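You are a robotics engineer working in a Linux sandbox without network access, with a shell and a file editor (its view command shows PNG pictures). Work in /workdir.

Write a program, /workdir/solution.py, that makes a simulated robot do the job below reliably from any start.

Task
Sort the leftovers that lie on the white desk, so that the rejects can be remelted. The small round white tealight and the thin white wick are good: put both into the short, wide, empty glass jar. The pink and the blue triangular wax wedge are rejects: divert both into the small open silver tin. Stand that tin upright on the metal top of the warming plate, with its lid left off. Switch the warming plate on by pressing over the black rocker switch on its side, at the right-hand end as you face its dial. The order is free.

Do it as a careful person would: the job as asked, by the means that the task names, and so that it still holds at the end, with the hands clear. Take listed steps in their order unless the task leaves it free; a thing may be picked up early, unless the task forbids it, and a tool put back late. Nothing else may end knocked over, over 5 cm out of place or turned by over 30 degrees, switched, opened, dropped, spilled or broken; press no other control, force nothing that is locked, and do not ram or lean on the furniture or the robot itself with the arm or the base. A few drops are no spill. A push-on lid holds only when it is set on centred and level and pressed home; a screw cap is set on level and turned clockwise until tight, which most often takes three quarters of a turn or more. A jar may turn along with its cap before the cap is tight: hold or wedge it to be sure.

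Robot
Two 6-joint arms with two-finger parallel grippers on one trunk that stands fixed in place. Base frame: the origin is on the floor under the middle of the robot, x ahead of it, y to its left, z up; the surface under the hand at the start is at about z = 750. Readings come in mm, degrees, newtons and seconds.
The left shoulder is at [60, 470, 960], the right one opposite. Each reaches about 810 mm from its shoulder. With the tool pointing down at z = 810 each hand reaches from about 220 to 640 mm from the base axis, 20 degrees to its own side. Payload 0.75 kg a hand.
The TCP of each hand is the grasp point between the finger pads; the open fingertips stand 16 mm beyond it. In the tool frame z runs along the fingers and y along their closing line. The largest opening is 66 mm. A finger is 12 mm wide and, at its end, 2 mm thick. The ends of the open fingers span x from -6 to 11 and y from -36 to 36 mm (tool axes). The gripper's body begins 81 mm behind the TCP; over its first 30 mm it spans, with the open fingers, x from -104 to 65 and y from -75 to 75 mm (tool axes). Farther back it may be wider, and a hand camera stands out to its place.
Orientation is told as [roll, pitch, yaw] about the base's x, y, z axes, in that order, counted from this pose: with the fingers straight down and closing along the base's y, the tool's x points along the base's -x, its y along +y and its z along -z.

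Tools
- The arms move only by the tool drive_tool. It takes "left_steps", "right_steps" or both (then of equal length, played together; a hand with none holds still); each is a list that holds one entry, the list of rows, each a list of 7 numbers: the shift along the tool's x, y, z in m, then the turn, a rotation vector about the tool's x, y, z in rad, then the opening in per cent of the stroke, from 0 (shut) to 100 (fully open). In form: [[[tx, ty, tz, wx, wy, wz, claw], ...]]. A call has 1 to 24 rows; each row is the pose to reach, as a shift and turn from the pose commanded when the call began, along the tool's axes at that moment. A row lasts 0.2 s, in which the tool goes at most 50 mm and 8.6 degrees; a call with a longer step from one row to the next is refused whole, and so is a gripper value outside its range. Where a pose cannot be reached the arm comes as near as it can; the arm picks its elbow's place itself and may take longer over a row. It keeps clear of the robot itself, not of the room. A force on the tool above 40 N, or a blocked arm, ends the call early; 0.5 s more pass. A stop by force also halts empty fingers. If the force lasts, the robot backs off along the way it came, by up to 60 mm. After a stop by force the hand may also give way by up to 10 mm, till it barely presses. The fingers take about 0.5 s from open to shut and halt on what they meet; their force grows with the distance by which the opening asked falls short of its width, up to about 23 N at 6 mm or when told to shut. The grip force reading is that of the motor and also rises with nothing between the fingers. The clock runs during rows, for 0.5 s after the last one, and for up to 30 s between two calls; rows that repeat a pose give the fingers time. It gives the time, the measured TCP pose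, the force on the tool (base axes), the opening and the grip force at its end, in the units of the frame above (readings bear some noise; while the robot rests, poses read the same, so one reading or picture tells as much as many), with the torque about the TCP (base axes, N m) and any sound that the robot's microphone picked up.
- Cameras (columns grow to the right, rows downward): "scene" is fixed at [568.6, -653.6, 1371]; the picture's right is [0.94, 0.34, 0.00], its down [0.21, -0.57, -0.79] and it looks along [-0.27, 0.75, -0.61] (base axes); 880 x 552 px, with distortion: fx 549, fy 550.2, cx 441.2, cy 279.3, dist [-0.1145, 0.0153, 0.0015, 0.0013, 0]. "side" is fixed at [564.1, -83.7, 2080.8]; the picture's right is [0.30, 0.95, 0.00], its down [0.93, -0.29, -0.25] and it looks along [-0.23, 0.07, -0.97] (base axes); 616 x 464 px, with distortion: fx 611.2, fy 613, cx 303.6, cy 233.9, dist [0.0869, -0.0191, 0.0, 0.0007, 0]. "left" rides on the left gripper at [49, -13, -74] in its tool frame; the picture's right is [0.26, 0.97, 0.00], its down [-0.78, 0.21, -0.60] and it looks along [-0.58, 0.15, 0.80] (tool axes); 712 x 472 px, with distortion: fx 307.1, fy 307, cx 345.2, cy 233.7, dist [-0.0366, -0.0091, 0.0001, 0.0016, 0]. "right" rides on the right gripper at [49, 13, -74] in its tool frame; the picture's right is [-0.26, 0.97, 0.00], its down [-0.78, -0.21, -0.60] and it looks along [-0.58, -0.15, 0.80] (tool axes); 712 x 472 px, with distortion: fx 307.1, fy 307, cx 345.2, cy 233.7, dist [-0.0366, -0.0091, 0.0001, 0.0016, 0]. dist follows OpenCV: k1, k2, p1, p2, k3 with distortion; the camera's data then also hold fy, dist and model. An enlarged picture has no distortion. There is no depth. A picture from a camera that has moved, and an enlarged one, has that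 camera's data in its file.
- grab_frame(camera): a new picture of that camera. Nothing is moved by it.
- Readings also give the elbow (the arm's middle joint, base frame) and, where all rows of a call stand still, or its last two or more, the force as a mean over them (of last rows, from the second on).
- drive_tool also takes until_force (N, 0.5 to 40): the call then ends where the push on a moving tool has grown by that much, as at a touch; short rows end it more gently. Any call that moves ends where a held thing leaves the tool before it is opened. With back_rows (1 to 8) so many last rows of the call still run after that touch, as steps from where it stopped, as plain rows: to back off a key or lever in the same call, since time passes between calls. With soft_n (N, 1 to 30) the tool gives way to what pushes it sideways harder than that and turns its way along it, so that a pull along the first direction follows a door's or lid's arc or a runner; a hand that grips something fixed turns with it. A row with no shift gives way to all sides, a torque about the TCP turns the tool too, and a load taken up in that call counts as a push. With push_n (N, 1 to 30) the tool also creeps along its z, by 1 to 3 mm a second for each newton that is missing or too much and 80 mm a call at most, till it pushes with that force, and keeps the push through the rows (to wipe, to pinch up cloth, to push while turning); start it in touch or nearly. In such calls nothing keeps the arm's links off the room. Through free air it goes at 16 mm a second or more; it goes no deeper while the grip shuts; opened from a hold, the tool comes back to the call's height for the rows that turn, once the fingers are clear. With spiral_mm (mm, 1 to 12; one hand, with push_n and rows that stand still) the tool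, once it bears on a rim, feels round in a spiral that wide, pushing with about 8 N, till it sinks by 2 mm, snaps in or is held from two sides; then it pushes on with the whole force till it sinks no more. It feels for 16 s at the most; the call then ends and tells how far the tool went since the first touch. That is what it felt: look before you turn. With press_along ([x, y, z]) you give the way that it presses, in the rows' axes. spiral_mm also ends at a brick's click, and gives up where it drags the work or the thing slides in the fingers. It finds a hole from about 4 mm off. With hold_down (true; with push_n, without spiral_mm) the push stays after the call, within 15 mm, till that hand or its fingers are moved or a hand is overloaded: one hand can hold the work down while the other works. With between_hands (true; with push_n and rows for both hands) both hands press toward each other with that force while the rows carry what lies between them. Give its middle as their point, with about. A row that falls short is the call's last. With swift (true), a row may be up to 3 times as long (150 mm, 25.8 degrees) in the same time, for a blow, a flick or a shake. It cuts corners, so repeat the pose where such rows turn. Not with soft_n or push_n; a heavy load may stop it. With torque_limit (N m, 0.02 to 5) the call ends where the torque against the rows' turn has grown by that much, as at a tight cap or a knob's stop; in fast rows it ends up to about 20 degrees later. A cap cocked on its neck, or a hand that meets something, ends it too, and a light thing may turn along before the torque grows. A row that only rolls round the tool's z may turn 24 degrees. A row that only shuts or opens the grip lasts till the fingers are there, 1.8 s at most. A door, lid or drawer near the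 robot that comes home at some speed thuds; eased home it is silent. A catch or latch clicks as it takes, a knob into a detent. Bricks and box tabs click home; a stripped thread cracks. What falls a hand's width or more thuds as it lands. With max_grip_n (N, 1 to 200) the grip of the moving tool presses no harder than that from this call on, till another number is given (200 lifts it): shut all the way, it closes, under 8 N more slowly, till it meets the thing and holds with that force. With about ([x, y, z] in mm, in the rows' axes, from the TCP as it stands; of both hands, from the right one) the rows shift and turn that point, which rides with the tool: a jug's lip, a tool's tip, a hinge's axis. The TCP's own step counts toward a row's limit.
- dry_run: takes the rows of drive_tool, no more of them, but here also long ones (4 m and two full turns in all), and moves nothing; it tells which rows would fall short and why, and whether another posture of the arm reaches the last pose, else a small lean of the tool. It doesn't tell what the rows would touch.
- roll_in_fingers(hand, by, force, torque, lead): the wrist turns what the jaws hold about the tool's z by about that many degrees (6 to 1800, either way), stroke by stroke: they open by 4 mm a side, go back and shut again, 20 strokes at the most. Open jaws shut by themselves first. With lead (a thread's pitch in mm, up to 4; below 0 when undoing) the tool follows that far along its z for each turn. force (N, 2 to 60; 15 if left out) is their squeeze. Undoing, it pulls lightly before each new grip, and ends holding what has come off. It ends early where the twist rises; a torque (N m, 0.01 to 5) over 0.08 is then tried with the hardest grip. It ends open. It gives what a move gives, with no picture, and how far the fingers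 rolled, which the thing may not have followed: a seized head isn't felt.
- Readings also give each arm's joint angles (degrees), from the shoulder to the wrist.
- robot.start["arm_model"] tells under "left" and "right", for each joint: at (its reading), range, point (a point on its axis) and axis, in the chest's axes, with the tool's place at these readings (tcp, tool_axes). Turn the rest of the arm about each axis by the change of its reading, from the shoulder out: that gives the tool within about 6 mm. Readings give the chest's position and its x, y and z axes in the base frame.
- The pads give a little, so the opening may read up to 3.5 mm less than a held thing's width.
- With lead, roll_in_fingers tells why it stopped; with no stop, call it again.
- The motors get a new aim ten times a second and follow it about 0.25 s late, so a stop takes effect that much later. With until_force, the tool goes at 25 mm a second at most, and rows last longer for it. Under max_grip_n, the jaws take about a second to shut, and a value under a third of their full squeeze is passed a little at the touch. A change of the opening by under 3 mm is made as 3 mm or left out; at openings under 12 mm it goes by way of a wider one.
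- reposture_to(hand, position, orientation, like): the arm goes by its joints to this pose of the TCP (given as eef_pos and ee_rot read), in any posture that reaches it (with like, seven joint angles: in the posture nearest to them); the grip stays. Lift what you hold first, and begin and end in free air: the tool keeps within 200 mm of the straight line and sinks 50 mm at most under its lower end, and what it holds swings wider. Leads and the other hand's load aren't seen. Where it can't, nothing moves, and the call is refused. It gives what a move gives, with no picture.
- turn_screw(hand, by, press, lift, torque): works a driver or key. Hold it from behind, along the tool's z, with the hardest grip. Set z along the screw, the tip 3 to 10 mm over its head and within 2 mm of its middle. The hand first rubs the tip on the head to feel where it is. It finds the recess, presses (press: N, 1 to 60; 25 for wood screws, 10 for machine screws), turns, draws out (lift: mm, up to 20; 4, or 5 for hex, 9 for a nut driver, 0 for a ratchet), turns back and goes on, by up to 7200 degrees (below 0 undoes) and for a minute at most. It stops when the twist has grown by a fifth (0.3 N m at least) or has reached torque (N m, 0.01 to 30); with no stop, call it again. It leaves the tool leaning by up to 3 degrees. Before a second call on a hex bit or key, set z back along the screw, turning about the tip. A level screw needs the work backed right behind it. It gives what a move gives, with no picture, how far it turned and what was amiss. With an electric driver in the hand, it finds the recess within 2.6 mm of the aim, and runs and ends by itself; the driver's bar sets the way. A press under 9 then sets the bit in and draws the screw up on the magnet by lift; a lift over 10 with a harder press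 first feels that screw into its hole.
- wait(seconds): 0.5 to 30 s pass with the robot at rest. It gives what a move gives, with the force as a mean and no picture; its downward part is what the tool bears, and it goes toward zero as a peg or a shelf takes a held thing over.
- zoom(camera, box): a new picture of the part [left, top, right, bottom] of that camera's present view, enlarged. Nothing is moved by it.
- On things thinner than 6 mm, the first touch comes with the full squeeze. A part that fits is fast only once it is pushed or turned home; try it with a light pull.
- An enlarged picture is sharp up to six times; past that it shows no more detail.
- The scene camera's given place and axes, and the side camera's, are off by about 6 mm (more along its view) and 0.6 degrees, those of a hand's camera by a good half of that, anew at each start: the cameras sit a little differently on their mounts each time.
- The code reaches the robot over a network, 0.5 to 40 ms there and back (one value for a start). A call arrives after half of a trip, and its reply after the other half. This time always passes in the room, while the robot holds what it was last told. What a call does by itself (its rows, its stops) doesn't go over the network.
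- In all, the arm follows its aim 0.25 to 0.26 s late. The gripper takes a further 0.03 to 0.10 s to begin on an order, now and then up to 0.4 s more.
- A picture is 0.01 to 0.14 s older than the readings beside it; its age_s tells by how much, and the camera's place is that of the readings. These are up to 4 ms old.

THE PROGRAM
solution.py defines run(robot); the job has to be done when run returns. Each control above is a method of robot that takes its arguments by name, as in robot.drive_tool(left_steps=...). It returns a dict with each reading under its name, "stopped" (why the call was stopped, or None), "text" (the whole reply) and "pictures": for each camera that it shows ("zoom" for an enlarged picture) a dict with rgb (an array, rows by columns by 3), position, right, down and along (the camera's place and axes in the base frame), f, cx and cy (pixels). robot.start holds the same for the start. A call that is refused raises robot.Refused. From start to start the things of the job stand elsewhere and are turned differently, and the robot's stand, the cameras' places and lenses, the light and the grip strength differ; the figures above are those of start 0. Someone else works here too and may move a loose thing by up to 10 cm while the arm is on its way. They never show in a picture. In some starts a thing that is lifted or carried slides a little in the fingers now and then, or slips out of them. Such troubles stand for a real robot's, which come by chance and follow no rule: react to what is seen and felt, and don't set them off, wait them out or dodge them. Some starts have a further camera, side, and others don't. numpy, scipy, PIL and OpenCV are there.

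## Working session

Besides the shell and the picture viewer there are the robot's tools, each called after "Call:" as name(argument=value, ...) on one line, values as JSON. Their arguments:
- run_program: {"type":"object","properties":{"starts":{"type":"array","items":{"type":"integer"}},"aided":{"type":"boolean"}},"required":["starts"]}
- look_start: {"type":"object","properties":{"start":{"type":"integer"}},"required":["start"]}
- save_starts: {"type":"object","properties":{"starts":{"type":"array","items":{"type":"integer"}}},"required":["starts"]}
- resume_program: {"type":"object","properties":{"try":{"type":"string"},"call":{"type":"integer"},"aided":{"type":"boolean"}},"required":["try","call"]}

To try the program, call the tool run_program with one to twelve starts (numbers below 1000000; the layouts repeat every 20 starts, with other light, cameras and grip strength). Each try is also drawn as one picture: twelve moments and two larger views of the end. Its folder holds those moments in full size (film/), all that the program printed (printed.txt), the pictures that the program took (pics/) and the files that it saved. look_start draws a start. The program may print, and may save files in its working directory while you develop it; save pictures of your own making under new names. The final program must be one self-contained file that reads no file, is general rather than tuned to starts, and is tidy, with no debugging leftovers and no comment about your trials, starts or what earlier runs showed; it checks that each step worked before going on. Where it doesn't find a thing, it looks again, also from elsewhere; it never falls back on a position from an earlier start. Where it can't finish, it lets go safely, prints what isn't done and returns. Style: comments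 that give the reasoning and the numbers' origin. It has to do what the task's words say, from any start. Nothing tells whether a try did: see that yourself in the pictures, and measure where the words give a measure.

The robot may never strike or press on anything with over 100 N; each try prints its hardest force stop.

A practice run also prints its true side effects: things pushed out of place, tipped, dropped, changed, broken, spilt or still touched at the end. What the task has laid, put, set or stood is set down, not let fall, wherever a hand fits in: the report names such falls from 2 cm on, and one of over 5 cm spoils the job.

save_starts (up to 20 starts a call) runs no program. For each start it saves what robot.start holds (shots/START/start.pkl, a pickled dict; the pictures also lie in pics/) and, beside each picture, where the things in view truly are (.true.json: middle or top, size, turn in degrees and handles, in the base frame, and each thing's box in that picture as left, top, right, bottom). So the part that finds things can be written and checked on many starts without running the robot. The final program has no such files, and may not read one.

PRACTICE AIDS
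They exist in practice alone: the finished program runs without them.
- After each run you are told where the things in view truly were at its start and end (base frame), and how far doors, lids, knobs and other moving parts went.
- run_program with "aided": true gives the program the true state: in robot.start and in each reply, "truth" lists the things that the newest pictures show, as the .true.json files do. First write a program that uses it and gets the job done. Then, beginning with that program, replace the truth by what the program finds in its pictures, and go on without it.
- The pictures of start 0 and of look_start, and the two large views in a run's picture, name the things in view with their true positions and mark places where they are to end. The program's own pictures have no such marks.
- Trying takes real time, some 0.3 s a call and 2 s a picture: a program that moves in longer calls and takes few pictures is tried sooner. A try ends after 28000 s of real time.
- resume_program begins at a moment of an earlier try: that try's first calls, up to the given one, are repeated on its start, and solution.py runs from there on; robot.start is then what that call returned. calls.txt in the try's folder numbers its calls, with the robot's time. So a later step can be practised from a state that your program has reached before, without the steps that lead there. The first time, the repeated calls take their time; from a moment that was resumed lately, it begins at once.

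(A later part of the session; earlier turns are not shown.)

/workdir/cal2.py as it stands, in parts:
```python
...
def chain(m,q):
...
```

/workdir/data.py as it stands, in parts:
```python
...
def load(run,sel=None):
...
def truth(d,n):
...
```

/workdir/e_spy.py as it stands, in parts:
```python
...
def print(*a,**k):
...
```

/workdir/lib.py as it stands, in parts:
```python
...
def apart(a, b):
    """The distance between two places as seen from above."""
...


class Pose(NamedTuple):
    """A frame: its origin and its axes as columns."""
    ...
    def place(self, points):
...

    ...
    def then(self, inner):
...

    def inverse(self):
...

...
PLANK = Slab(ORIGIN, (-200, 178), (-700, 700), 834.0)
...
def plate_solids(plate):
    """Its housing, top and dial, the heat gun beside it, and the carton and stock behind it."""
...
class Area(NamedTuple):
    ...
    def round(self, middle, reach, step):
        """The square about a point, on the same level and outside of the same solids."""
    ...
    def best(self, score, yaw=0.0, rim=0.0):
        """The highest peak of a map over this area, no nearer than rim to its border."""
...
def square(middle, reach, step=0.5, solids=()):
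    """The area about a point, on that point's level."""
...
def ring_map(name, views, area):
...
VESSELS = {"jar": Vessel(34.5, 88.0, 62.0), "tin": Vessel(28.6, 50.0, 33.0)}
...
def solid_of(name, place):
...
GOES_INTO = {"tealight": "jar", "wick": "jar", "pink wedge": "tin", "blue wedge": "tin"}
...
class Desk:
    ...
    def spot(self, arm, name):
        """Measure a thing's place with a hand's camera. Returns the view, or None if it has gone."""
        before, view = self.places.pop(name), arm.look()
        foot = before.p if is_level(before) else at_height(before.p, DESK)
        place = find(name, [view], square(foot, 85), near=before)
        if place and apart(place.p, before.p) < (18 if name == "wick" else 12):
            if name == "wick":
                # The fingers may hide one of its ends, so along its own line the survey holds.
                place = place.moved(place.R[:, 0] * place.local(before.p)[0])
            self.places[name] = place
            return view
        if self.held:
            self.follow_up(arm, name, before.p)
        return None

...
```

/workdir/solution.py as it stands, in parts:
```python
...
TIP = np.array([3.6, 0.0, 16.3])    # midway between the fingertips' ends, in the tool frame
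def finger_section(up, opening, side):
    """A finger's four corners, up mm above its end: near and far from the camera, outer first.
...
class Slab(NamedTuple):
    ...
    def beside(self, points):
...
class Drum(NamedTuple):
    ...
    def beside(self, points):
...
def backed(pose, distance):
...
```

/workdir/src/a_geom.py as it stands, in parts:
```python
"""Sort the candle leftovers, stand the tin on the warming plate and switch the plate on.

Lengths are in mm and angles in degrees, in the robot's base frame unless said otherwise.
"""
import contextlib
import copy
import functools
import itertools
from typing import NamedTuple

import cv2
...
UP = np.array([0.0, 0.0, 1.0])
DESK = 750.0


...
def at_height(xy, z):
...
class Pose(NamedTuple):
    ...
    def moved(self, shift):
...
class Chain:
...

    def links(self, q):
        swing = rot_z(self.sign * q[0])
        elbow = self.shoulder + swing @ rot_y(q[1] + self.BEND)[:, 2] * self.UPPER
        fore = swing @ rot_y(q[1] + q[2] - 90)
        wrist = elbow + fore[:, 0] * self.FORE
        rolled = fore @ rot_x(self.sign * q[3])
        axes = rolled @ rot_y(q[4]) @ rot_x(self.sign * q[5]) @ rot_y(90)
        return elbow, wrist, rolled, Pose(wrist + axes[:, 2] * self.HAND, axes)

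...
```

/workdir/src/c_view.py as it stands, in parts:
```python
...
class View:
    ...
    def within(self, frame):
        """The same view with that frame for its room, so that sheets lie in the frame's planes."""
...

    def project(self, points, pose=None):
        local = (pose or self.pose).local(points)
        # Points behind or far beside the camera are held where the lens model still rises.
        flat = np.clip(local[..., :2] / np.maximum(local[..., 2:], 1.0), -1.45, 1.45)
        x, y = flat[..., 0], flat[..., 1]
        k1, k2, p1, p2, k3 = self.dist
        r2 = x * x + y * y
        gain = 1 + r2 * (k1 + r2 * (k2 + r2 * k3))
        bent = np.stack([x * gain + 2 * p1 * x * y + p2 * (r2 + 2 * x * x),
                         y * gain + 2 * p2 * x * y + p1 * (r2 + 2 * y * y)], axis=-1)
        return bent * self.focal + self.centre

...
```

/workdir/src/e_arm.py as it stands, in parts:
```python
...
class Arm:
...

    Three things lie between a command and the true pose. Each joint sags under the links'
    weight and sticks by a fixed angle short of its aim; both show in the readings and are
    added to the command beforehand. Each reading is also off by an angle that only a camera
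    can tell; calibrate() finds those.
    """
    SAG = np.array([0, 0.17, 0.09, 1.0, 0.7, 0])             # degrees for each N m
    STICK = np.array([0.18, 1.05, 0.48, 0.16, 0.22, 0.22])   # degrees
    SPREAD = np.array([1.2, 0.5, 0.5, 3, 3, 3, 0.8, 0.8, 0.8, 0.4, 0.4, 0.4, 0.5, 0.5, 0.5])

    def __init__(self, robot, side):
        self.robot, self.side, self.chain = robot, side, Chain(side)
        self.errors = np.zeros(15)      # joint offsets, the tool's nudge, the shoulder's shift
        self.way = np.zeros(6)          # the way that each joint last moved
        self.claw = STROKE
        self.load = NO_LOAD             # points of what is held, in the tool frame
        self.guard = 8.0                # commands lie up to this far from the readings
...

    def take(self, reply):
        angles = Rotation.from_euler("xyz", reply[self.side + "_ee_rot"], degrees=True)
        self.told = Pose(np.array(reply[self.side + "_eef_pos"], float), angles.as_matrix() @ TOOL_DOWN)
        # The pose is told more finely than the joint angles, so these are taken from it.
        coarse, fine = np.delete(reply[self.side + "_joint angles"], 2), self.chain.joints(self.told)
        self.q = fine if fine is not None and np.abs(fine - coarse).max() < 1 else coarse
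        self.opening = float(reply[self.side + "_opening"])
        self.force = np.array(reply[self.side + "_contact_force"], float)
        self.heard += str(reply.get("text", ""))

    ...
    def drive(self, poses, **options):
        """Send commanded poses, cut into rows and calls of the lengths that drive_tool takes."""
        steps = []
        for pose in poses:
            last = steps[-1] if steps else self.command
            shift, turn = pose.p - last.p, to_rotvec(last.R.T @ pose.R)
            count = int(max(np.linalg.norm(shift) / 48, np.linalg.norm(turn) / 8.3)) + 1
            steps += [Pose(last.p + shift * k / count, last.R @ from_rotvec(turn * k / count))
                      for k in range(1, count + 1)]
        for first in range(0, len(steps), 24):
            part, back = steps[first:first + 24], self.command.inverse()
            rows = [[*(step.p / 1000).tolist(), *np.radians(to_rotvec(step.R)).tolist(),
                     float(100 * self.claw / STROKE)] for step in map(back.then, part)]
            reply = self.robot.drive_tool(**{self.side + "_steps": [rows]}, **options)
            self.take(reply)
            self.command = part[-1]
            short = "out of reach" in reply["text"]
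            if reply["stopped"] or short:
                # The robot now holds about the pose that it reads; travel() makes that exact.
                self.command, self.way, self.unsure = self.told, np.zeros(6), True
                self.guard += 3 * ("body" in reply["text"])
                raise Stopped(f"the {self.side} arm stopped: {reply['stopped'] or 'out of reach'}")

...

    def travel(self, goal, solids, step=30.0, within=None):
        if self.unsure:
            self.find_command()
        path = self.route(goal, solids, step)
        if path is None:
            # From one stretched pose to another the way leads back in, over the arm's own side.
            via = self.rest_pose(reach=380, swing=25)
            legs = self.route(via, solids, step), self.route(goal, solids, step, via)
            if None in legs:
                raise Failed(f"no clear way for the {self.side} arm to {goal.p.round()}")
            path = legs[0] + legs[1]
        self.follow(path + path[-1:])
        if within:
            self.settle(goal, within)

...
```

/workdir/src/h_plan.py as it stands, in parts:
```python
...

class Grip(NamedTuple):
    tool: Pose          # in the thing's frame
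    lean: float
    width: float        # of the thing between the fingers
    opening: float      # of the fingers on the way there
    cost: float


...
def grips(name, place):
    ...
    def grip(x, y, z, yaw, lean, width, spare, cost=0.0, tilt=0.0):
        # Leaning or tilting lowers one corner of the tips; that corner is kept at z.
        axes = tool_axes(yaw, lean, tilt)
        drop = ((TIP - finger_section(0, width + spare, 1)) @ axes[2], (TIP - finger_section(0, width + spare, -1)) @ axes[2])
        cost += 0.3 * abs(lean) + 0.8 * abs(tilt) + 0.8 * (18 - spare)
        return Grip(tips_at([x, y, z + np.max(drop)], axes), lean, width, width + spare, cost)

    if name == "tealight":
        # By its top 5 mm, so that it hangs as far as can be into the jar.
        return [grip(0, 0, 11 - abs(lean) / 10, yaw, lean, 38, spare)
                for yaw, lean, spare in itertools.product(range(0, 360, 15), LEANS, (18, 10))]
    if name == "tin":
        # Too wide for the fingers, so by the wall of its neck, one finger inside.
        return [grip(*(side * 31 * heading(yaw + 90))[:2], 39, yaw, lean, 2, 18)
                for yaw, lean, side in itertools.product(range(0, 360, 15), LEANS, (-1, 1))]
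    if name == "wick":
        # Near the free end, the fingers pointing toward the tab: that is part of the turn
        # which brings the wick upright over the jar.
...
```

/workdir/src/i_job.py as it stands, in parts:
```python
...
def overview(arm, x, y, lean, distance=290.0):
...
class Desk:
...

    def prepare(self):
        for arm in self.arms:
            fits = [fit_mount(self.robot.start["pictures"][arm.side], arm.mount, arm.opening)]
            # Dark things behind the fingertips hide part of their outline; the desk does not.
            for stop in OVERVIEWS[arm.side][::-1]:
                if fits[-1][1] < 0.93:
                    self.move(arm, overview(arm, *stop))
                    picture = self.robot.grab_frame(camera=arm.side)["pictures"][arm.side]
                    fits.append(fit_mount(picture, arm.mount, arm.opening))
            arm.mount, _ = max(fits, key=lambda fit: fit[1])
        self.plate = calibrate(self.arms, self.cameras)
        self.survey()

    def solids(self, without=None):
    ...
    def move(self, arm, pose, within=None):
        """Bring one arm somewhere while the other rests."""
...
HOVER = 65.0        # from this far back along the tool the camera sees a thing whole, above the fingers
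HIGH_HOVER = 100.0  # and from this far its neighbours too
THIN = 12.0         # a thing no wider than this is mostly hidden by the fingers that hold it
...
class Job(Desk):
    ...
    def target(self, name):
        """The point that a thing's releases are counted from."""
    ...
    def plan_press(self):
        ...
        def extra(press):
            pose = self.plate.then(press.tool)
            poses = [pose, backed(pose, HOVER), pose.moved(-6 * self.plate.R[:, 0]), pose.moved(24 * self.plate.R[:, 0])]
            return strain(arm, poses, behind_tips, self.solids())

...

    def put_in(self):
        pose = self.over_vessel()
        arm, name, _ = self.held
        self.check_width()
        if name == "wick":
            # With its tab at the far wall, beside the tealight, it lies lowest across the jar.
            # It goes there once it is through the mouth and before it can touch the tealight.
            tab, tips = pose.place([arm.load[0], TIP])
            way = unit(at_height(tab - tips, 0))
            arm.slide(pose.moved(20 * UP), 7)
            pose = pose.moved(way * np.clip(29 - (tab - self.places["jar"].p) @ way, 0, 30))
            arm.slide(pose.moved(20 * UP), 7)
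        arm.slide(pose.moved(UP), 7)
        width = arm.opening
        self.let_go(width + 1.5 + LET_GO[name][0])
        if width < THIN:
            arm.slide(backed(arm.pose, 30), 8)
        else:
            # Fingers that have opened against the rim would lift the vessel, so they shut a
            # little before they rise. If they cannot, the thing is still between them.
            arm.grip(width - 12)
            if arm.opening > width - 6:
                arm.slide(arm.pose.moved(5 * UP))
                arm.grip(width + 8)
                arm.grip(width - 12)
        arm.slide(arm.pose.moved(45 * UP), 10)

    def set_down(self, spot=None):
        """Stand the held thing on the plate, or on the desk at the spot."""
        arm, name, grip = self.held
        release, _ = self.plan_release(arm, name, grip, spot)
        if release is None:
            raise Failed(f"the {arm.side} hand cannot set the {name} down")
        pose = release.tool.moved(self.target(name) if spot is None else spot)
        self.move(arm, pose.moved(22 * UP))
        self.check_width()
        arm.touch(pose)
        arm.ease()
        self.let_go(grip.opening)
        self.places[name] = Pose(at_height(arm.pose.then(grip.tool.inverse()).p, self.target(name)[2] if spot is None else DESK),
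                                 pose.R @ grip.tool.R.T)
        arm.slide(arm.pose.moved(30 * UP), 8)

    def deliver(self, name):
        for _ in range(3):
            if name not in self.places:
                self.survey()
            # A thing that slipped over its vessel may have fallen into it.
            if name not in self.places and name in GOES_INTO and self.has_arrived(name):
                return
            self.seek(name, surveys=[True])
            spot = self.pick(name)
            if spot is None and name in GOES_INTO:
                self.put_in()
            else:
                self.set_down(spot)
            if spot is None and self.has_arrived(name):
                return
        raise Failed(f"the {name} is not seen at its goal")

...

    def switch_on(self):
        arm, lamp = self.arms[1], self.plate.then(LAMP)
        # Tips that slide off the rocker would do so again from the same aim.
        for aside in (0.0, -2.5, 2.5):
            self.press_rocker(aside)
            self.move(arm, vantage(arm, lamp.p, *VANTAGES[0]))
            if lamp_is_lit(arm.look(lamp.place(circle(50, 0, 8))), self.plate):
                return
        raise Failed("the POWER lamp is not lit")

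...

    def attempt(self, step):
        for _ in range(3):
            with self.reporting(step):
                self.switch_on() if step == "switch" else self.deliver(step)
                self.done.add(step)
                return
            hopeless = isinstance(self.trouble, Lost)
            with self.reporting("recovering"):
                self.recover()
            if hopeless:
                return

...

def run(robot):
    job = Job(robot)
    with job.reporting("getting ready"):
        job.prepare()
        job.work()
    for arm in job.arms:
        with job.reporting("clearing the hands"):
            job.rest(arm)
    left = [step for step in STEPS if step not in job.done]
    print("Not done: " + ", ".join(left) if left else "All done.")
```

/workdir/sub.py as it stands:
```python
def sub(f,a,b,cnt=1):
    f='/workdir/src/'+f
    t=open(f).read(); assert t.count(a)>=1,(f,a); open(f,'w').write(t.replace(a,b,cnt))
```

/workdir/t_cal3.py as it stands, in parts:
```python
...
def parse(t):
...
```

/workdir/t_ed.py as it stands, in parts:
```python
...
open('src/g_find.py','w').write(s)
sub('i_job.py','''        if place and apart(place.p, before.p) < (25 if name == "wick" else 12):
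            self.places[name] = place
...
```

View /workdir/pics/a.png

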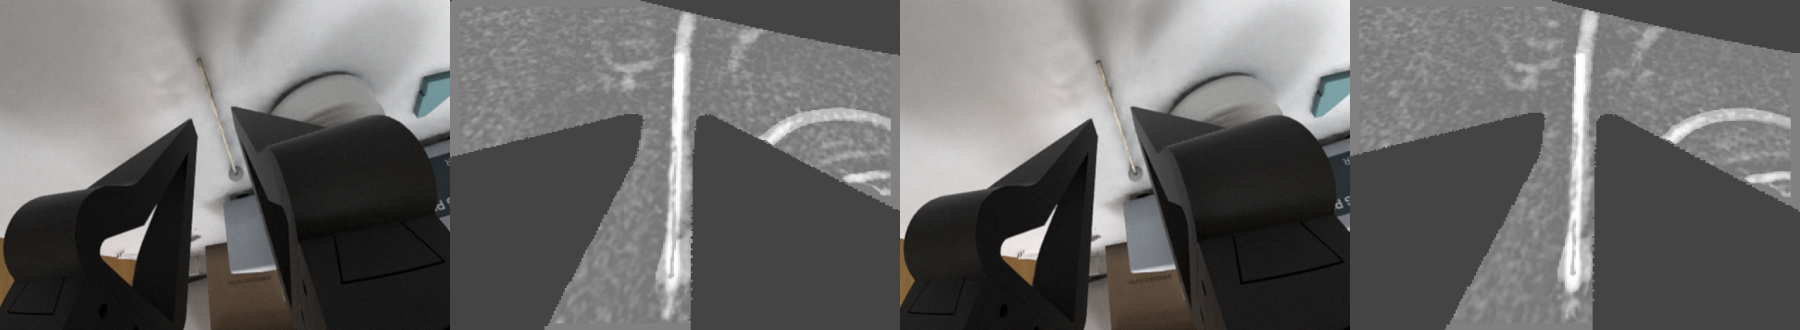

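```bash
cd /workdir && python3 - <<'E'
from sub import sub
sub('i_job.py','< (18 if name == "wick" else 12)','< (30 if name == "wick" else 12)')
sub('i_job.py','# The fingers may hide one of its ends, so along its own line the survey holds.','# Fingers and their shadows blur its ends, so along its own line the survey holds.')
E
cat > t_f.py <<'E'
import pickle,glob,numpy as np
from lib import *
np.set_printoptions(precision=0,suppress=True,linewidth=200)
for f in sorted(glob.glob('runs/02[378]*/log.pkl')):
    L=pickle.load(open(f,'rb'));o={}
    for d in L:
        if d['held'] and d['arm'] and d['held'][0] in d['T']:
            n=d['held'][0];P=Pose(*d['arm'][1]);t=d['T'][n];G=P.then(Pose(*d['held'][1]).inverse())
            o.setdefault(n,[]).append((t['centre'][2]-G.place([0,0,{'tealight':8,'wick':7.5}.get(n,3)])[2],t['tilt']-np.degrees(np.arccos(min(1,G.R[2,2])))))
    print(f[9:16],*[f'{n[:1]}:'+'/'.join(f'{z:.0f}' for z,a in v[-2:])+(f'({max(abs(a) for z,a in v):.0f}°)' if max(abs(a) for z,a in v)>5 else '') for n,v in o.items()],end=' | ')
E
python3 t_f.py
```

```text
start40 t:2/2 w:-2 p:-0 b:-1/-1 | start41 t:-1/-1 w:-1 p:1/1 b:2/2 | start42 t:2/2 w:-7(14°) p:0/-0 b:0/-1 | start43 t:1/1 w:1 p:-1/0 b:-1/-1 | start44 t:1/-0 w:1(7°) p:1/1 b:2/2 | start47 t:1/1 w:-1 p:-3/-3 b:1/1 | start48 t:-1/-0 w:-0(7°) p:-2/-2 b:1/1 | start53 t:-1/0 w:-4 p:0/0 b:-0/-0 | start45 t:-4/-4 w:-3 p:1/-0 b:1/1 | start46 t:1/1 w:-5 p:1/1 b:0/1 | start49 t:0/1 w:-0 p:1/0 b:1/1 | start50 t:2/3 w:-6 p:1/1 b:0/0 | start51 t:-0/-0 p:-4/-4 b:0/-1 w:-0 | start54 t:3/2 w:-1 p:0/0 b:1/1 | start55 t:3/2 w:-3(24°) p:-0/-1 b:-2/-1 | start56 t:-2/-1 w:-2 p:1/1 b:2/1 | start58 t:1/1 p:1/1 b:1/1 w:0 | start59 t:1/1 w:-5 p:-1/-0 b:3/2 | start72 t:1/1 w:-8 p:1/0 b:-1/-1 | start77 t:2/2 w:-5 p:-0/-0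 b:-1/0 | start70 t:2/1 w:2 p:1/0 b:0/-0 | start71 t:-0/-4 w:3 p:-2/-0 b:-1/-1 | start73 t:0/0 w:-0 p:-1/-1 b:0/-0 | start74 t:-0/0 w:0 p:-0/-0 b:1/0 | start75 t:4/5 w:0 p:-1/-1 b:-1/-1 | start76 t:2/3 w:1 p:1/1 b:2/2 | start78 t:1/1 w:0 p:-1/0 b:1/1 | start79 t:0/-0 w:-3 p:0/-1 b:2/2 | start81 t:-2/-2 w:0 p:2/2 b:2/2 | start83 t:1/1 w:0 p:-3/-2 b:-0/-1 | start92 t:2/2 w:1 p:0/-0 b:-5/-5 | start97 t:1/1 w:-4(6°) p:0/-0 b:3/2 | 
```

```bash
cd /workdir && cat > t_g.py <<'E'
from data import *
from multiprocessing import Pool
cv2.setNumThreads(1)
def sel(L):
    o=[];last=None
    for d in L:
        t=d['tag']
        if t.startswith('spot') and not d['held'] and t[5:] in GOES_INTO and last!=t: o.append(d)
        last=t
    return o[:7]
def one(run):
    out=[]
    for d in load(run,sel):
        n=d['tag'][5:];P={k:Pose(*p) for k,p in d['places'].items()};c=truth(d,n).p
        for m in VESSELS:
            if m not in P or m=='tin' and 'tin' in d['done']: continue
            S=[PLANK]+plate_solids(d['plate'])+[solid_of(k,P[k]) for k in P if k!=m]
            a=square(c,150,1.,S);s=a.best(ring_map(m,[d['view']],a),rim=35);t=truth(d,m).p
            out.append((m,apart(t,c),apart(s.place.p,t),s.score,run,n))
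    return out
runs=[f.split('/')[1] for f in sorted(glob.glob('runs/02[378]*/log.pkl'))]
with Pool(2) as P: R=sum(P.map(one,runs,1),[])
pickle.dump(R,open('nb.pkl','wb'))
np.set_printoptions(precision=2)
for m in VESSELS:
    print(m,'false top',np.sort([r[3] for r in R if r[0]==m and r[2]>15])[::-1][:10])
    print(m,'near',[(int(r[1]),int(r[2]),round(r[3],2)) for r in sorted(R,key=lambda r:r[1]) if r[0]==m and r[1]<110])
E
python3 t_g.py
```

```text
jar false top [0.37 0.34 0.21 0.19 0.17 0.16 0.15 0.15 0.15 0.14]
jar near [(78, 7, 0.47), (84, 2, 0.43), (84, 2, 0.41), (85, 1, 0.21)]
tin false top [0.28 0.23 0.22 0.22 0.22 0.22 0.2  0.18 0.18 0.18]
tin near [(65, 1, 0.31), (65, 1, 0.28), (65, 0, 0.29), (85, 3, 0.34), (86, 2, 0.36), (86, 3, 0.4), (88, 6, 0.4), (88, 6, 0.49), (89, 2, 0.41), (89, 1, 0.38), (90, 6, 0.28), (96, 3, 0.4), (96, 2, 0.39), (96, 10, 0.2), (97, 3, 0.42), (98, 5, 0.42), (98, 6, 0.45), (104, 2, 0.28), (104, 5, 0.23), (105, 2, 0.39), (105, 3, 0.37), (106, 2, 0.43), (108, 0, 0.44), (109, 1, 0.42)]
```

```bash
cd /workdir && cat src/f_calib.py; cat build.py
```

```text
# ------------------------------------------------------------------------------------------
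# Calibration: each hand camera by the fingertips, everything else by the plate's holes
# ------------------------------------------------------------------------------------------

def edge_steps(grey, uv, normals, reach):
    """How far along each normal the picture brightens most steeply, and by how much in all."""
    ticks = np.arange(-reach, reach + 0.1, 0.25)
    profile = sample(grey, uv[:, None] + ticks[:, None] * normals[:, None])
    slope = ndimage.gaussian_filter1d(profile, 3, axis=1, order=1)
    weight = (slope - 0.5 * slope.max(axis=1, keepdims=True)).clip(0)
    return weight @ ticks / (weight.sum(axis=1) + 1e-9), profile[:, -1] - profile[:, 0]


def fit_mount(picture, mount, opening):
    """Move a hand camera in the tool frame till the dark fingertips are where it sees them.

    Returns the camera's frame and the share of the outline that agrees with it.
    """
    points, tangents = [], []
    for side in (-1, 1):
        end, above = finger_section(0, opening, side), finger_section(24, opening, side)
        for a, b, count in ((end[0], above[0], 10), (end[3], end[2], 5), (above[3], end[3], 10)):
            points.append(np.linspace(a, b, count + 2)[1:-1])
            tangents.append(np.tile(side * unit(b - a), (count, 1)))
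    points, tangents, view = np.vstack(points), np.vstack(tangents), View(picture, mount)
    outward = unit(view.project(points + tangents) - view.project(points))[:, ::-1] * [1, -1]
    shifts = np.array(list(itertools.product(np.arange(-14, 14.1, 1.0), repeat=3)))
    uv, tone = view.project(points - shifts[:, None]), np.sqrt(cv2.GaussianBlur(view.grey, (0, 0), 1.2))
    contrast = (sample(tone, uv + 2.5 * outward) - sample(tone, uv - 2.5 * outward)).mean(axis=1)

    def camera(x):
        return Pose(x[:3], rot_z(x[3])).then(mount)

    x = np.append(shifts[np.argmax(contrast)], 0.0)
    for _ in range(3):
        uv = view.project(points, camera(x))
        offset, rise = edge_steps(view.grey, uv, outward, 4)
        edge = uv + offset[:, None] * outward

        def misses(x):
            across = ((view.project(points, camera(x)) - edge) * outward).sum(axis=1)
            return np.append(across * (rise > 25), x / [8, 8, 8, 2])

        fit = optimize.least_squares(misses, x, loss="soft_l1", f_scale=0.5)
        x = fit.x
    return camera(x), float(np.mean((np.abs(fit.fun[:-4]) < 1) & (rise > 25)))


def find_holes(view, low, high):
    """The 12 by 5 holes in the plate's top, sought between two corners.

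    Returns those seen, in the plate's frame, and their pixels; or None.
    """
    sheet = view.sheet(low, high, PLATE_TOP, 0.5)
    grey = sheet.rgb.mean(axis=2)
    ground = cv2.medianBlur(grey.astype(np.uint8), 13).astype(np.float32)
    dark = cv2.GaussianBlur((ground - grey) / (ground + 20), (0, 0), 1.8)
    spots, depth = peaks(dark * (sheet.seen & (ground > 70)), 13, 0.035)
    xy = sheet.xy(spots)
    if len(xy) < 45:
        return None
    tree = spatial.cKDTree(xy)
    cells = np.array(list(itertools.product(range(-12, 13), repeat=2)))
    tried = np.zeros(len(xy), bool)
    for seed in range(len(xy)):
        # A hole inside the grid has two opposite pairs of neighbours, square to each other.
        gaps, near = tree.query(xy[seed], 5)
        arms = xy[near[1:]] - xy[seed]
        arms = arms[np.argsort(np.arctan2(arms[:, 1], arms[:, 0]))]
        if (tried[seed] or gaps[1] < 8.5 or gaps[4] > 15.5
                or np.abs(arms[:2] + arms[2:]).max() > 2 or abs(unit(arms[0]) @ unit(arms[1])) > 0.35):
            continue
        guess, span = xy[seed] + cells @ (arms[:2] - arms[2:]) / 2, np.abs(cells).max(axis=1)
        for ring in (1, 2, 3, 5, 8, 12, 12):
            gaps, near = tree.query(guess)
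            hit = (gaps < 1.6) & (span <= ring) & (depth[near] > 0.3 * depth[seed])
            warp = cv2.findHomography(np.float32(cells[hit]), np.float32(xy[near[hit]]))[0] \
                if hit.sum() >= 8 else None
            if warp is None:
                break
            guess = cv2.perspectiveTransform(np.float32([cells]), warp)[0]
        else:
            tried[near[hit]] = True
            found = number_holes(hit.reshape(25, 25), xy[near].reshape(25, 25, 2))
            if found:
                return found[0], view.project(at_height(found[1], PLATE_TOP))
    return None


def number_holes(hit, xy):
    """Match the hit cells of a lattice to HOLES, if exactly one place of the grid fits them."""
    for hit, xy in ((hit, xy), (hit.T, xy.swapaxes(0, 1))):
        counts = np.lib.stride_tricks.sliding_window_view(hit, (12, 5)).sum(axis=(2, 3))
        second, best = np.sort(counts, axis=None)[-2:]
        if best >= 42 and best - second >= 2:
            i, j = np.unravel_index(counts.argmax(), counts.shape)
            hit, xy = hit[i:i + 12, j:j + 5], xy[i:i + 12, j:j + 5]
            basis = np.linalg.lstsq(np.c_[HOLES[hit.ravel(), :2], np.ones(best)], xy[hit], rcond=None)[0]
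            # The dial faces the robot, so the plate's y points away from it and its x to the right.
            signs = [1 if basis[0, 1] < 0 else -1, 1 if basis[1, 0] > 0 else -1, 1]
            return HOLES[hit.ravel()] * signs, xy[hit]
    return None


def plate_frame(x):
    return Pose(at_height(x[:2], PLATE_TOP), rot_z(x[2]))


def sight_plate(view, low, high):
    """The plate's frame in the camera's, from its holes; None if they are not seen."""
    found = find_holes(view, low, high)
    if found is None:
        return None
    holes, uv = found
    frame = plate_frame([*(low + high)[:2] / 2, -90])
    for loss in ("linear", "soft_l1"):
        fit = optimize.least_squares(lambda x: (view.project(frame.nudged(x).place(holes)) - uv).ravel(),
                                     np.zeros(6), loss=loss, f_scale=0.3)
        frame = frame.nudged(fit.x)
    # A tilt beyond all that the readings may be off by means that the holes were mismatched.
    sound = np.median(np.abs(fit.fun)) < 0.6 and frame.R[2, 2] > np.cos(np.radians(14))
    return view.pose.inverse().then(frame) if sound else None


def adjust(sightings, plate):
    """Fit the plate's place and the errors of the arms and fixed cameras to sightings of the plate.

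    A sighting is (arm or fixed camera, joint readings, the plate's frame in the camera's).
    """
    owners = list(dict.fromkeys(owner for owner, *_ in sightings))
    spread = np.concatenate([[60, 60, 20]] + [owner.SPREAD for owner in owners])
    cuts = np.cumsum([3] + [len(owner.SPREAD) for owner in owners])[:-1]
    guess = np.array([*plate.p[:2], bearing(plate.R[:, 0])])

    def misses(x):
        place, *errors = np.split(x * spread, cuts)
        frame, out = plate_frame(guess + place), [x]
        for owner, q, seen in sightings:
            expected = owner.camera_at(q, errors[owners.index(owner)]).inverse().then(frame)
            # The readings' rounding and the holes' blur leave this much at 300 mm.
            noise = np.array([0.2, 0.2, 0.25, 0.04, 0.04, 0.04]) * max(1.0, np.linalg.norm(seen.p) / 300)
            out.append(np.append(seen.p - expected.p, to_rotvec(seen.R @ expected.R.T)) / noise)
        return np.concatenate(out)

    start = optimize.least_squares(misses, np.zeros(len(spread)), max_nfev=8).x
    fit = optimize.least_squares(misses, start, loss="soft_l1", f_scale=2.0, max_nfev=8)
    place, *errors = np.split(fit.x * spread, cuts)
    for owner, own in zip(owners, errors):
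        owner.errors = own
    return plate_frame(guess + place)


class FixedCamera:
    SPREAD = np.array([5, 5, 8, 0.5, 0.5, 0.5])     # the errors to expect, in the camera's frame
    q = None

    def __init__(self, robot, name):
        self.robot, self.name, self.errors = robot, name, np.zeros(6)
        self.told = given_pose(robot.start["pictures"][name])

    def camera_at(self, q, errors):
        return self.told.nudged(errors)

    def look(self, points=None, margin=1.25):
        return take_view(self.robot, self.name, self.told.nudged(self.errors), points, margin)


def vantage(arm, target, swing, reach, height, spin, slant):
    """A tool pose that shows the target slant degrees off the tool's axis, toward the fingertips.

    The wrist is at this reach and height, swung by so much from the target toward the arm's own side.
    """
    wrist = at_height(arm.chain.shoulder, height)
    wrist += reach * heading(bearing(target - wrist) - arm.chain.sign * swing)
    axes = rot_z(bearing(target - wrist) + arm.chain.sign * spin) @ TOOL_DOWN
    sight = unit(np.array([-46.0, -arm.mount.p[1], 46 / np.tan(np.radians(slant))]))
    for _ in range(5):
        camera = wrist + axes @ (arm.mount.p + [0, 0, Chain.HAND])
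        axes = from_rotvec(np.degrees(np.cross(axes @ sight, unit(target - camera)))) @ axes
    return Pose(wrist + axes[:, 2] * Chain.HAND, axes)


# Postures that differ in every joint, so that each joint's offset shows by itself.
VANTAGES = [(0, 420, 1220, 0, 14), (-14, 500, 1160, 45, 14), (0, 500, 1150, -10, 42), (22, 520, 1130, -45, 14),
            (25, 340, 1200, 20, 14), (5, 330, 1130, -25, 35), (10, 460, 1200, 0, 14), (-8, 420, 1230, -30, 14)]


def calibrate(arms, cameras):
    """Find the warming plate and, by its holes, the errors of the arms and the cameras."""
    plate = locate_plate(arms, cameras)
    sightings = []

    def sight(owner):
        # Until an arm is calibrated its camera may be 8 degrees off, 70 mm at this distance.
        known = any(earlier is owner for earlier, *_ in sightings)
        reach = np.array([100, 130, 0]) if not known else np.array([60, 100, 0])
        view = owner.look(at_height(plate.p + reach * [[1, 1, 0], [1, -1, 0], [-1, 1, 0], [-1, -1, 0]], PLATE_TOP), 1)
        seen = sight_plate(view, plate.p - [130, 160, 0], plate.p + [130, 160, 0])
        if seen:
            sightings.append((owner, owner.q, seen))
        return seen is not None

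    for arm in arms:
        arm.travel(arm.rest_pose(), [PLANK])
    for camera in cameras:
        sight(camera)
    for arm in arms:
        count = 0
        for place in VANTAGES:
            pose = vantage(arm, plate.p, *place)
            if count == 5 or arm.joints_for(pose) is None:
                continue
            arm.travel(pose, [PLANK] + plate_solids(plate), 40)
            if sight(arm):
                count += 1
                if count == 1:
                    plate = adjust(sightings, plate)
        if count < 3:
            raise Failed(f"the {arm.side} hand's camera saw the plate's holes only {count} times")
        arm.travel(arm.rest_pose(), [PLANK] + plate_solids(plate), 40)
    return adjust(sightings, plate)


def locate_plate(arms, cameras):
    """The plate's frame, roughly: from the fixed cameras, else from the hands, else from nearer."""
    low, high = np.array([340, -300]), np.array([760, 450])
    tiles = [np.array([[x + a, y + b, PLATE_TOP] for a in (-150, 150) for b in (-150, 150)])
             for x in (540,) for y in (160, 0, 320, -160)]

    def views():
        for owner in cameras + arms:
            yield owner.look()
        for camera, tile in itertools.product(cameras, tiles):
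            yield camera.look(tile, 1)
        for arm, tile in itertools.product(arms, tiles):
            pose = vantage(arm, tile.mean(axis=0), *VANTAGES[0])
            if arm.joints_for(pose) is not None:
                arm.travel(pose, [PLANK])
                yield arm.look(tile, 1)
                arm.travel(arm.rest_pose(), [PLANK])

    for view in views():
        seen = sight_plate(view, low, high)
        if seen:
            frame = view.pose.then(seen)
            return plate_frame([*frame.p[:2], bearing(frame.R[:, 0])])
    raise Failed("the warming plate was not found")

import sys,glob
# build.py [exp.py] : joins the parts into lib.py; with an experiment file also writes solution.py
parts=sorted(glob.glob('/workdir/src/*.py'))
text=''.join(open(p).read() for p in parts)
open('/workdir/lib.py','w').write(text)
if len(sys.argv)>1:
    extra='' if sys.argv[1]=='final' else '\n\n'+open(sys.argv[1]).read()
    open('/workdir/solution.py','w').write(text+extra)
```

```bash
cd /workdir && cat > t_ed.py <<'E'
from sub import sub
sub('a_geom.py','''"""Sort the candle leftovers, stand the tin on the warming plate and switch the plate on.

Lengths are in mm and angles in degrees, in the robot's base frame unless said otherwise.
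"""''','''"""Sort the candle leftovers, stand the tin on the warming plate and switch the plate on.

The arms' readings are off by degrees, far more than the 2 mm that a wedge has to spare in the
tin's neck. So the program first calibrates arms and cameras on the grid of holes in the plate's
top, and then surveys the desk. Each thing is looked at again just before it is gripped, each
vessel just before it is filled, and each result afterwards; a step that failed is done anew.

Lengths are in mm and angles in degrees, in the robot's base frame unless said otherwise.
The sizes of the things and of the gripper are measured from calibrated, enlarged pictures.
"""''')
sub('a_geom.py','''DESK = 750.0
''','''DESK = 750.0        # the height of the desk's top
''')
sub('h_plan.py','''        # By its top 5 mm, so that it hangs as far as can be into the jar.
        return [grip(0, 0, 11 - abs(lean) / 10,''','''        # By its upper half: it then hangs far into the jar and may still slide a little.
        return [grip(0, 0, 8.5 - abs(lean) / 10,''')
sub('h_plan.py','''class Grip(NamedTuple):
    tool: Pose          # in the thing's frame''','''class Grip(NamedTuple):
    """A way to take a thing. Costs here only rank choices: 1 is about a mm less room or more fall."""
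    tool: Pose          # in the thing's frame''')
sub('h_plan.py','''        drop = ((TIP - finger_section(0, width + spare, 1)) @ axes[2], (TIP - finger_section(0, width + spare, -1)) @ axes[2])
''','''        drop = [(TIP - finger_section(0, width + spare, side)) @ axes[2] for side in (-1, 1)]
''')
sub('i_job.py','''HIGH_HOVER = 100.0  # and from this far its neighbours too''','''HIGH_HOVER = 100.0  # and from this far the hand is above all that may have been put in its way''')
E
python3 t_ed.py; python3 build.py final; python3 -m pyflakes solution.py 2>&1 | head; awk 'length>118{print FILENAME":"FNR": "length": "$0}' src/*.py | cut -c1-200
python3 - <<'E'
import re,ast
s=open('/workdir/solution.py').read();t=ast.parse(s)
names=set()
for n in ast.walk(t):
    if isinstance(n,(ast.FunctionDef,ast.ClassDef)): names.add(n.name)
    if isinstance(n,ast.Name) and isinstance(n.ctx,ast.Store): names.add(n.id)
    if isinstance(n,ast.Attribute) and isinstance(n.ctx,ast.Store): names.add(n.attr)
    if isinstance(n,ast.arg): names.add(n.arg)
print([n for n in names if len(re.findall(r'\b'+n+r'\b',s))<2])
print([n.name for n in ast.walk(t) if isinstance(n,ast.FunctionDef) and not ast.get_docstring(n) and n.end_lineno-n.lineno>6])
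E
```

```text
python3.13: No module named pyflakes
src/g_find.py:241: 122:     return np.dstack([(within - beyond) / within.sum() - beside / beside.sum(), within / within.sum()]).astype(np.float32)
src/i_job.py:87: 121:                 pose = overview(arm, x + 50 * again, y + 70 * again * arm.chain.sign, lean + 8 * again, 290 - 40 * again)
src/i_job.py:191: 126:         solids = [solid for solid in self.solids(vessel) if not (isinstance(solid, Drum) and apart(solid.centre, target) < 1)]
src/i_job.py:243: 121:             poses = [pose, backed(pose, HOVER), pose.moved(-6 * self.plate.R[:, 0]), pose.moved(24 * self.plate.R[:, 0])]
src/i_job.py:382: 129:         self.places[name] = Pose(at_height(arm.pose.then(grip.tool.inverse()).p, self.target(name)[2] if spot is None else DESK),
[]
['run', 'links', '__init__', 'project', '__init__', 'take', 'travel', 'misses', 'sight', 'views', '__init__', 'prepare', 'put_in', 'deliver', 'switch_on', 'attempt', 'extra']
```

```bash
cd /workdir && cat > t_ed.py <<'E'
from sub import sub
sub('g_find.py','''    return np.dstack([(within - beyond) / within.sum() - beside / beside.sum(), within / within.sum()]).astype(np.float32)
''','''    contrast = (within - beyond) / within.sum() - beside / beside.sum()
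    return np.float32(np.dstack([contrast, within / within.sum()]))
''')
sub('i_job.py','''                pose = overview(arm, x + 50 * again, y + 70 * again * arm.chain.sign, lean + 8 * again, 290 - 40 * again)
''','''                pose = (overview(arm, x + 50, y + 70 * arm.chain.sign, lean + 8, 250) if again
                        else overview(arm, x, y, lean))
''')
sub('i_job.py','''        solids = [solid for solid in self.solids(vessel) if not (isinstance(solid, Drum) and apart(solid.centre, target) < 1)]
''','''        solids = [solid for solid in self.solids(vessel)
                  if not (isinstance(solid, Drum) and apart(solid.centre, target) < 1)]
''')
sub('i_job.py','''            pose = self.plate.then(press.tool)
            poses = [pose, backed(pose, HOVER), pose.moved(-6 * self.plate.R[:, 0]), pose.moved(24 * self.plate.R[:, 0])]
''','''            pose, outward = self.plate.then(press.tool), self.plate.R[:, 0]
            poses = [pose, backed(pose, HOVER), pose.moved(-6 * outward), pose.moved(24 * outward)]
''')
sub('i_job.py','''        pose = release.tool.moved(self.target(name) if spot is None else spot)
        self.move(arm, pose.moved(22 * UP))''','''        target = self.target(name) if spot is None else spot
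        pose = release.tool.moved(target)
        self.move(arm, pose.moved(22 * UP))''')
sub('i_job.py','''        self.places[name] = Pose(at_height(arm.pose.then(grip.tool.inverse()).p, self.target(name)[2] if spot is None else DESK),
                                 pose.R @ grip.tool.R.T)
''','''        foot = at_height(arm.pose.then(grip.tool.inverse()).p, target[2])
        self.places[name] = Pose(foot, pose.R @ grip.tool.R.T)
''')
sub('i_job.py','''    def prepare(self):
''','''    def prepare(self):
        """Calibrate the hand cameras, then the arms and fixed cameras, and look the desk over."""
''')
sub('i_job.py','''    def put_in(self):
''','''    def put_in(self):
        """Lower the held thing into its vessel as far as the fingers fit, and let it go there."""
''')
sub('i_job.py','''            # With its tab at the far wall, beside the tealight, it lies lowest across the jar.
            # It goes there once it is through the mouth and before it can touch the tealight.
''','''            # With its tab at the far wall, 29 mm out and beside the tealight, it lies lowest in the
            # jar. It goes there once it is through the mouth and before it can touch the tealight.
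''')
sub('i_job.py','''    def deliver(self, name):
''','''    def deliver(self, name):
        """Bring a thing to its goal and see that it is there."""
''')
sub('i_job.py','''    def switch_on(self):
''','''    def switch_on(self):
        """Press the rocker till the POWER lamp is seen lit."""
''')
sub('i_job.py','''    def attempt(self, step):
''','''    def attempt(self, step):
        """Do a step, up to three times; after each failure the hands are made free and safe."""
''')
sub('e_arm.py','''    def take(self, reply):
''','''    def take(self, reply):
        """Keep this arm's readings from a reply."""
''')
sub('e_arm.py','''    def travel(self, goal, solids, step=30.0, within=None):
''','''    def travel(self, goal, solids, step=30.0, within=None):
        """Go to a pose by a way that clears the solids."""
''')
sub('e_arm.py','''        """Send commanded poses, cut into rows and calls of the lengths that drive_tool takes."""''',
'''        """Send commanded poses, cut into rows under 50 mm and 8.6 degrees and calls of 24 rows."""''')
sub('e_arm.py','''    SPREAD = np.array([1.2, 0.5,''','''    # How large each of the errors is to be expected; the readings are off mostly at the wrist.
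    SPREAD = np.array([1.2, 0.5,''')
sub('a_geom.py','''    def links(self, q):
''','''    def links(self, q):
        """The elbow's and the wrist's places, the rolled forearm's axes and the tool's pose."""
''')
sub('c_view.py','''    def project(self, points, pose=None):
''','''    def project(self, points, pose=None):
        """The pixels of points in the room, by OpenCV's lens model."""
''')
sub('i_job.py','''def run(robot):
''','''def run(robot):
    """Do the job, take the hands away, and say what is left undone."""
''')
E
python3 t_ed.py; python3 build.py final; python3 -c "import solution"; wc solution.py; grep -n -i -E "start [0-9]|trial|earlier run|debug|TODO|open\(|pickle|truth" solution.py; grep -n "print(" solution.py; cp solution.py sol_v2.py
```

```text
 1913 11492 90650 solution.py
1892:            todo = [step for step in STEPS if step not in self.done]
1893:            for step in todo:
1897:            if todo and "tin" in self.done:
1873:            print(f"{step}: {trouble}")
1913:    print("Not done: " + ", ".join(left) if left else "All done.")
```

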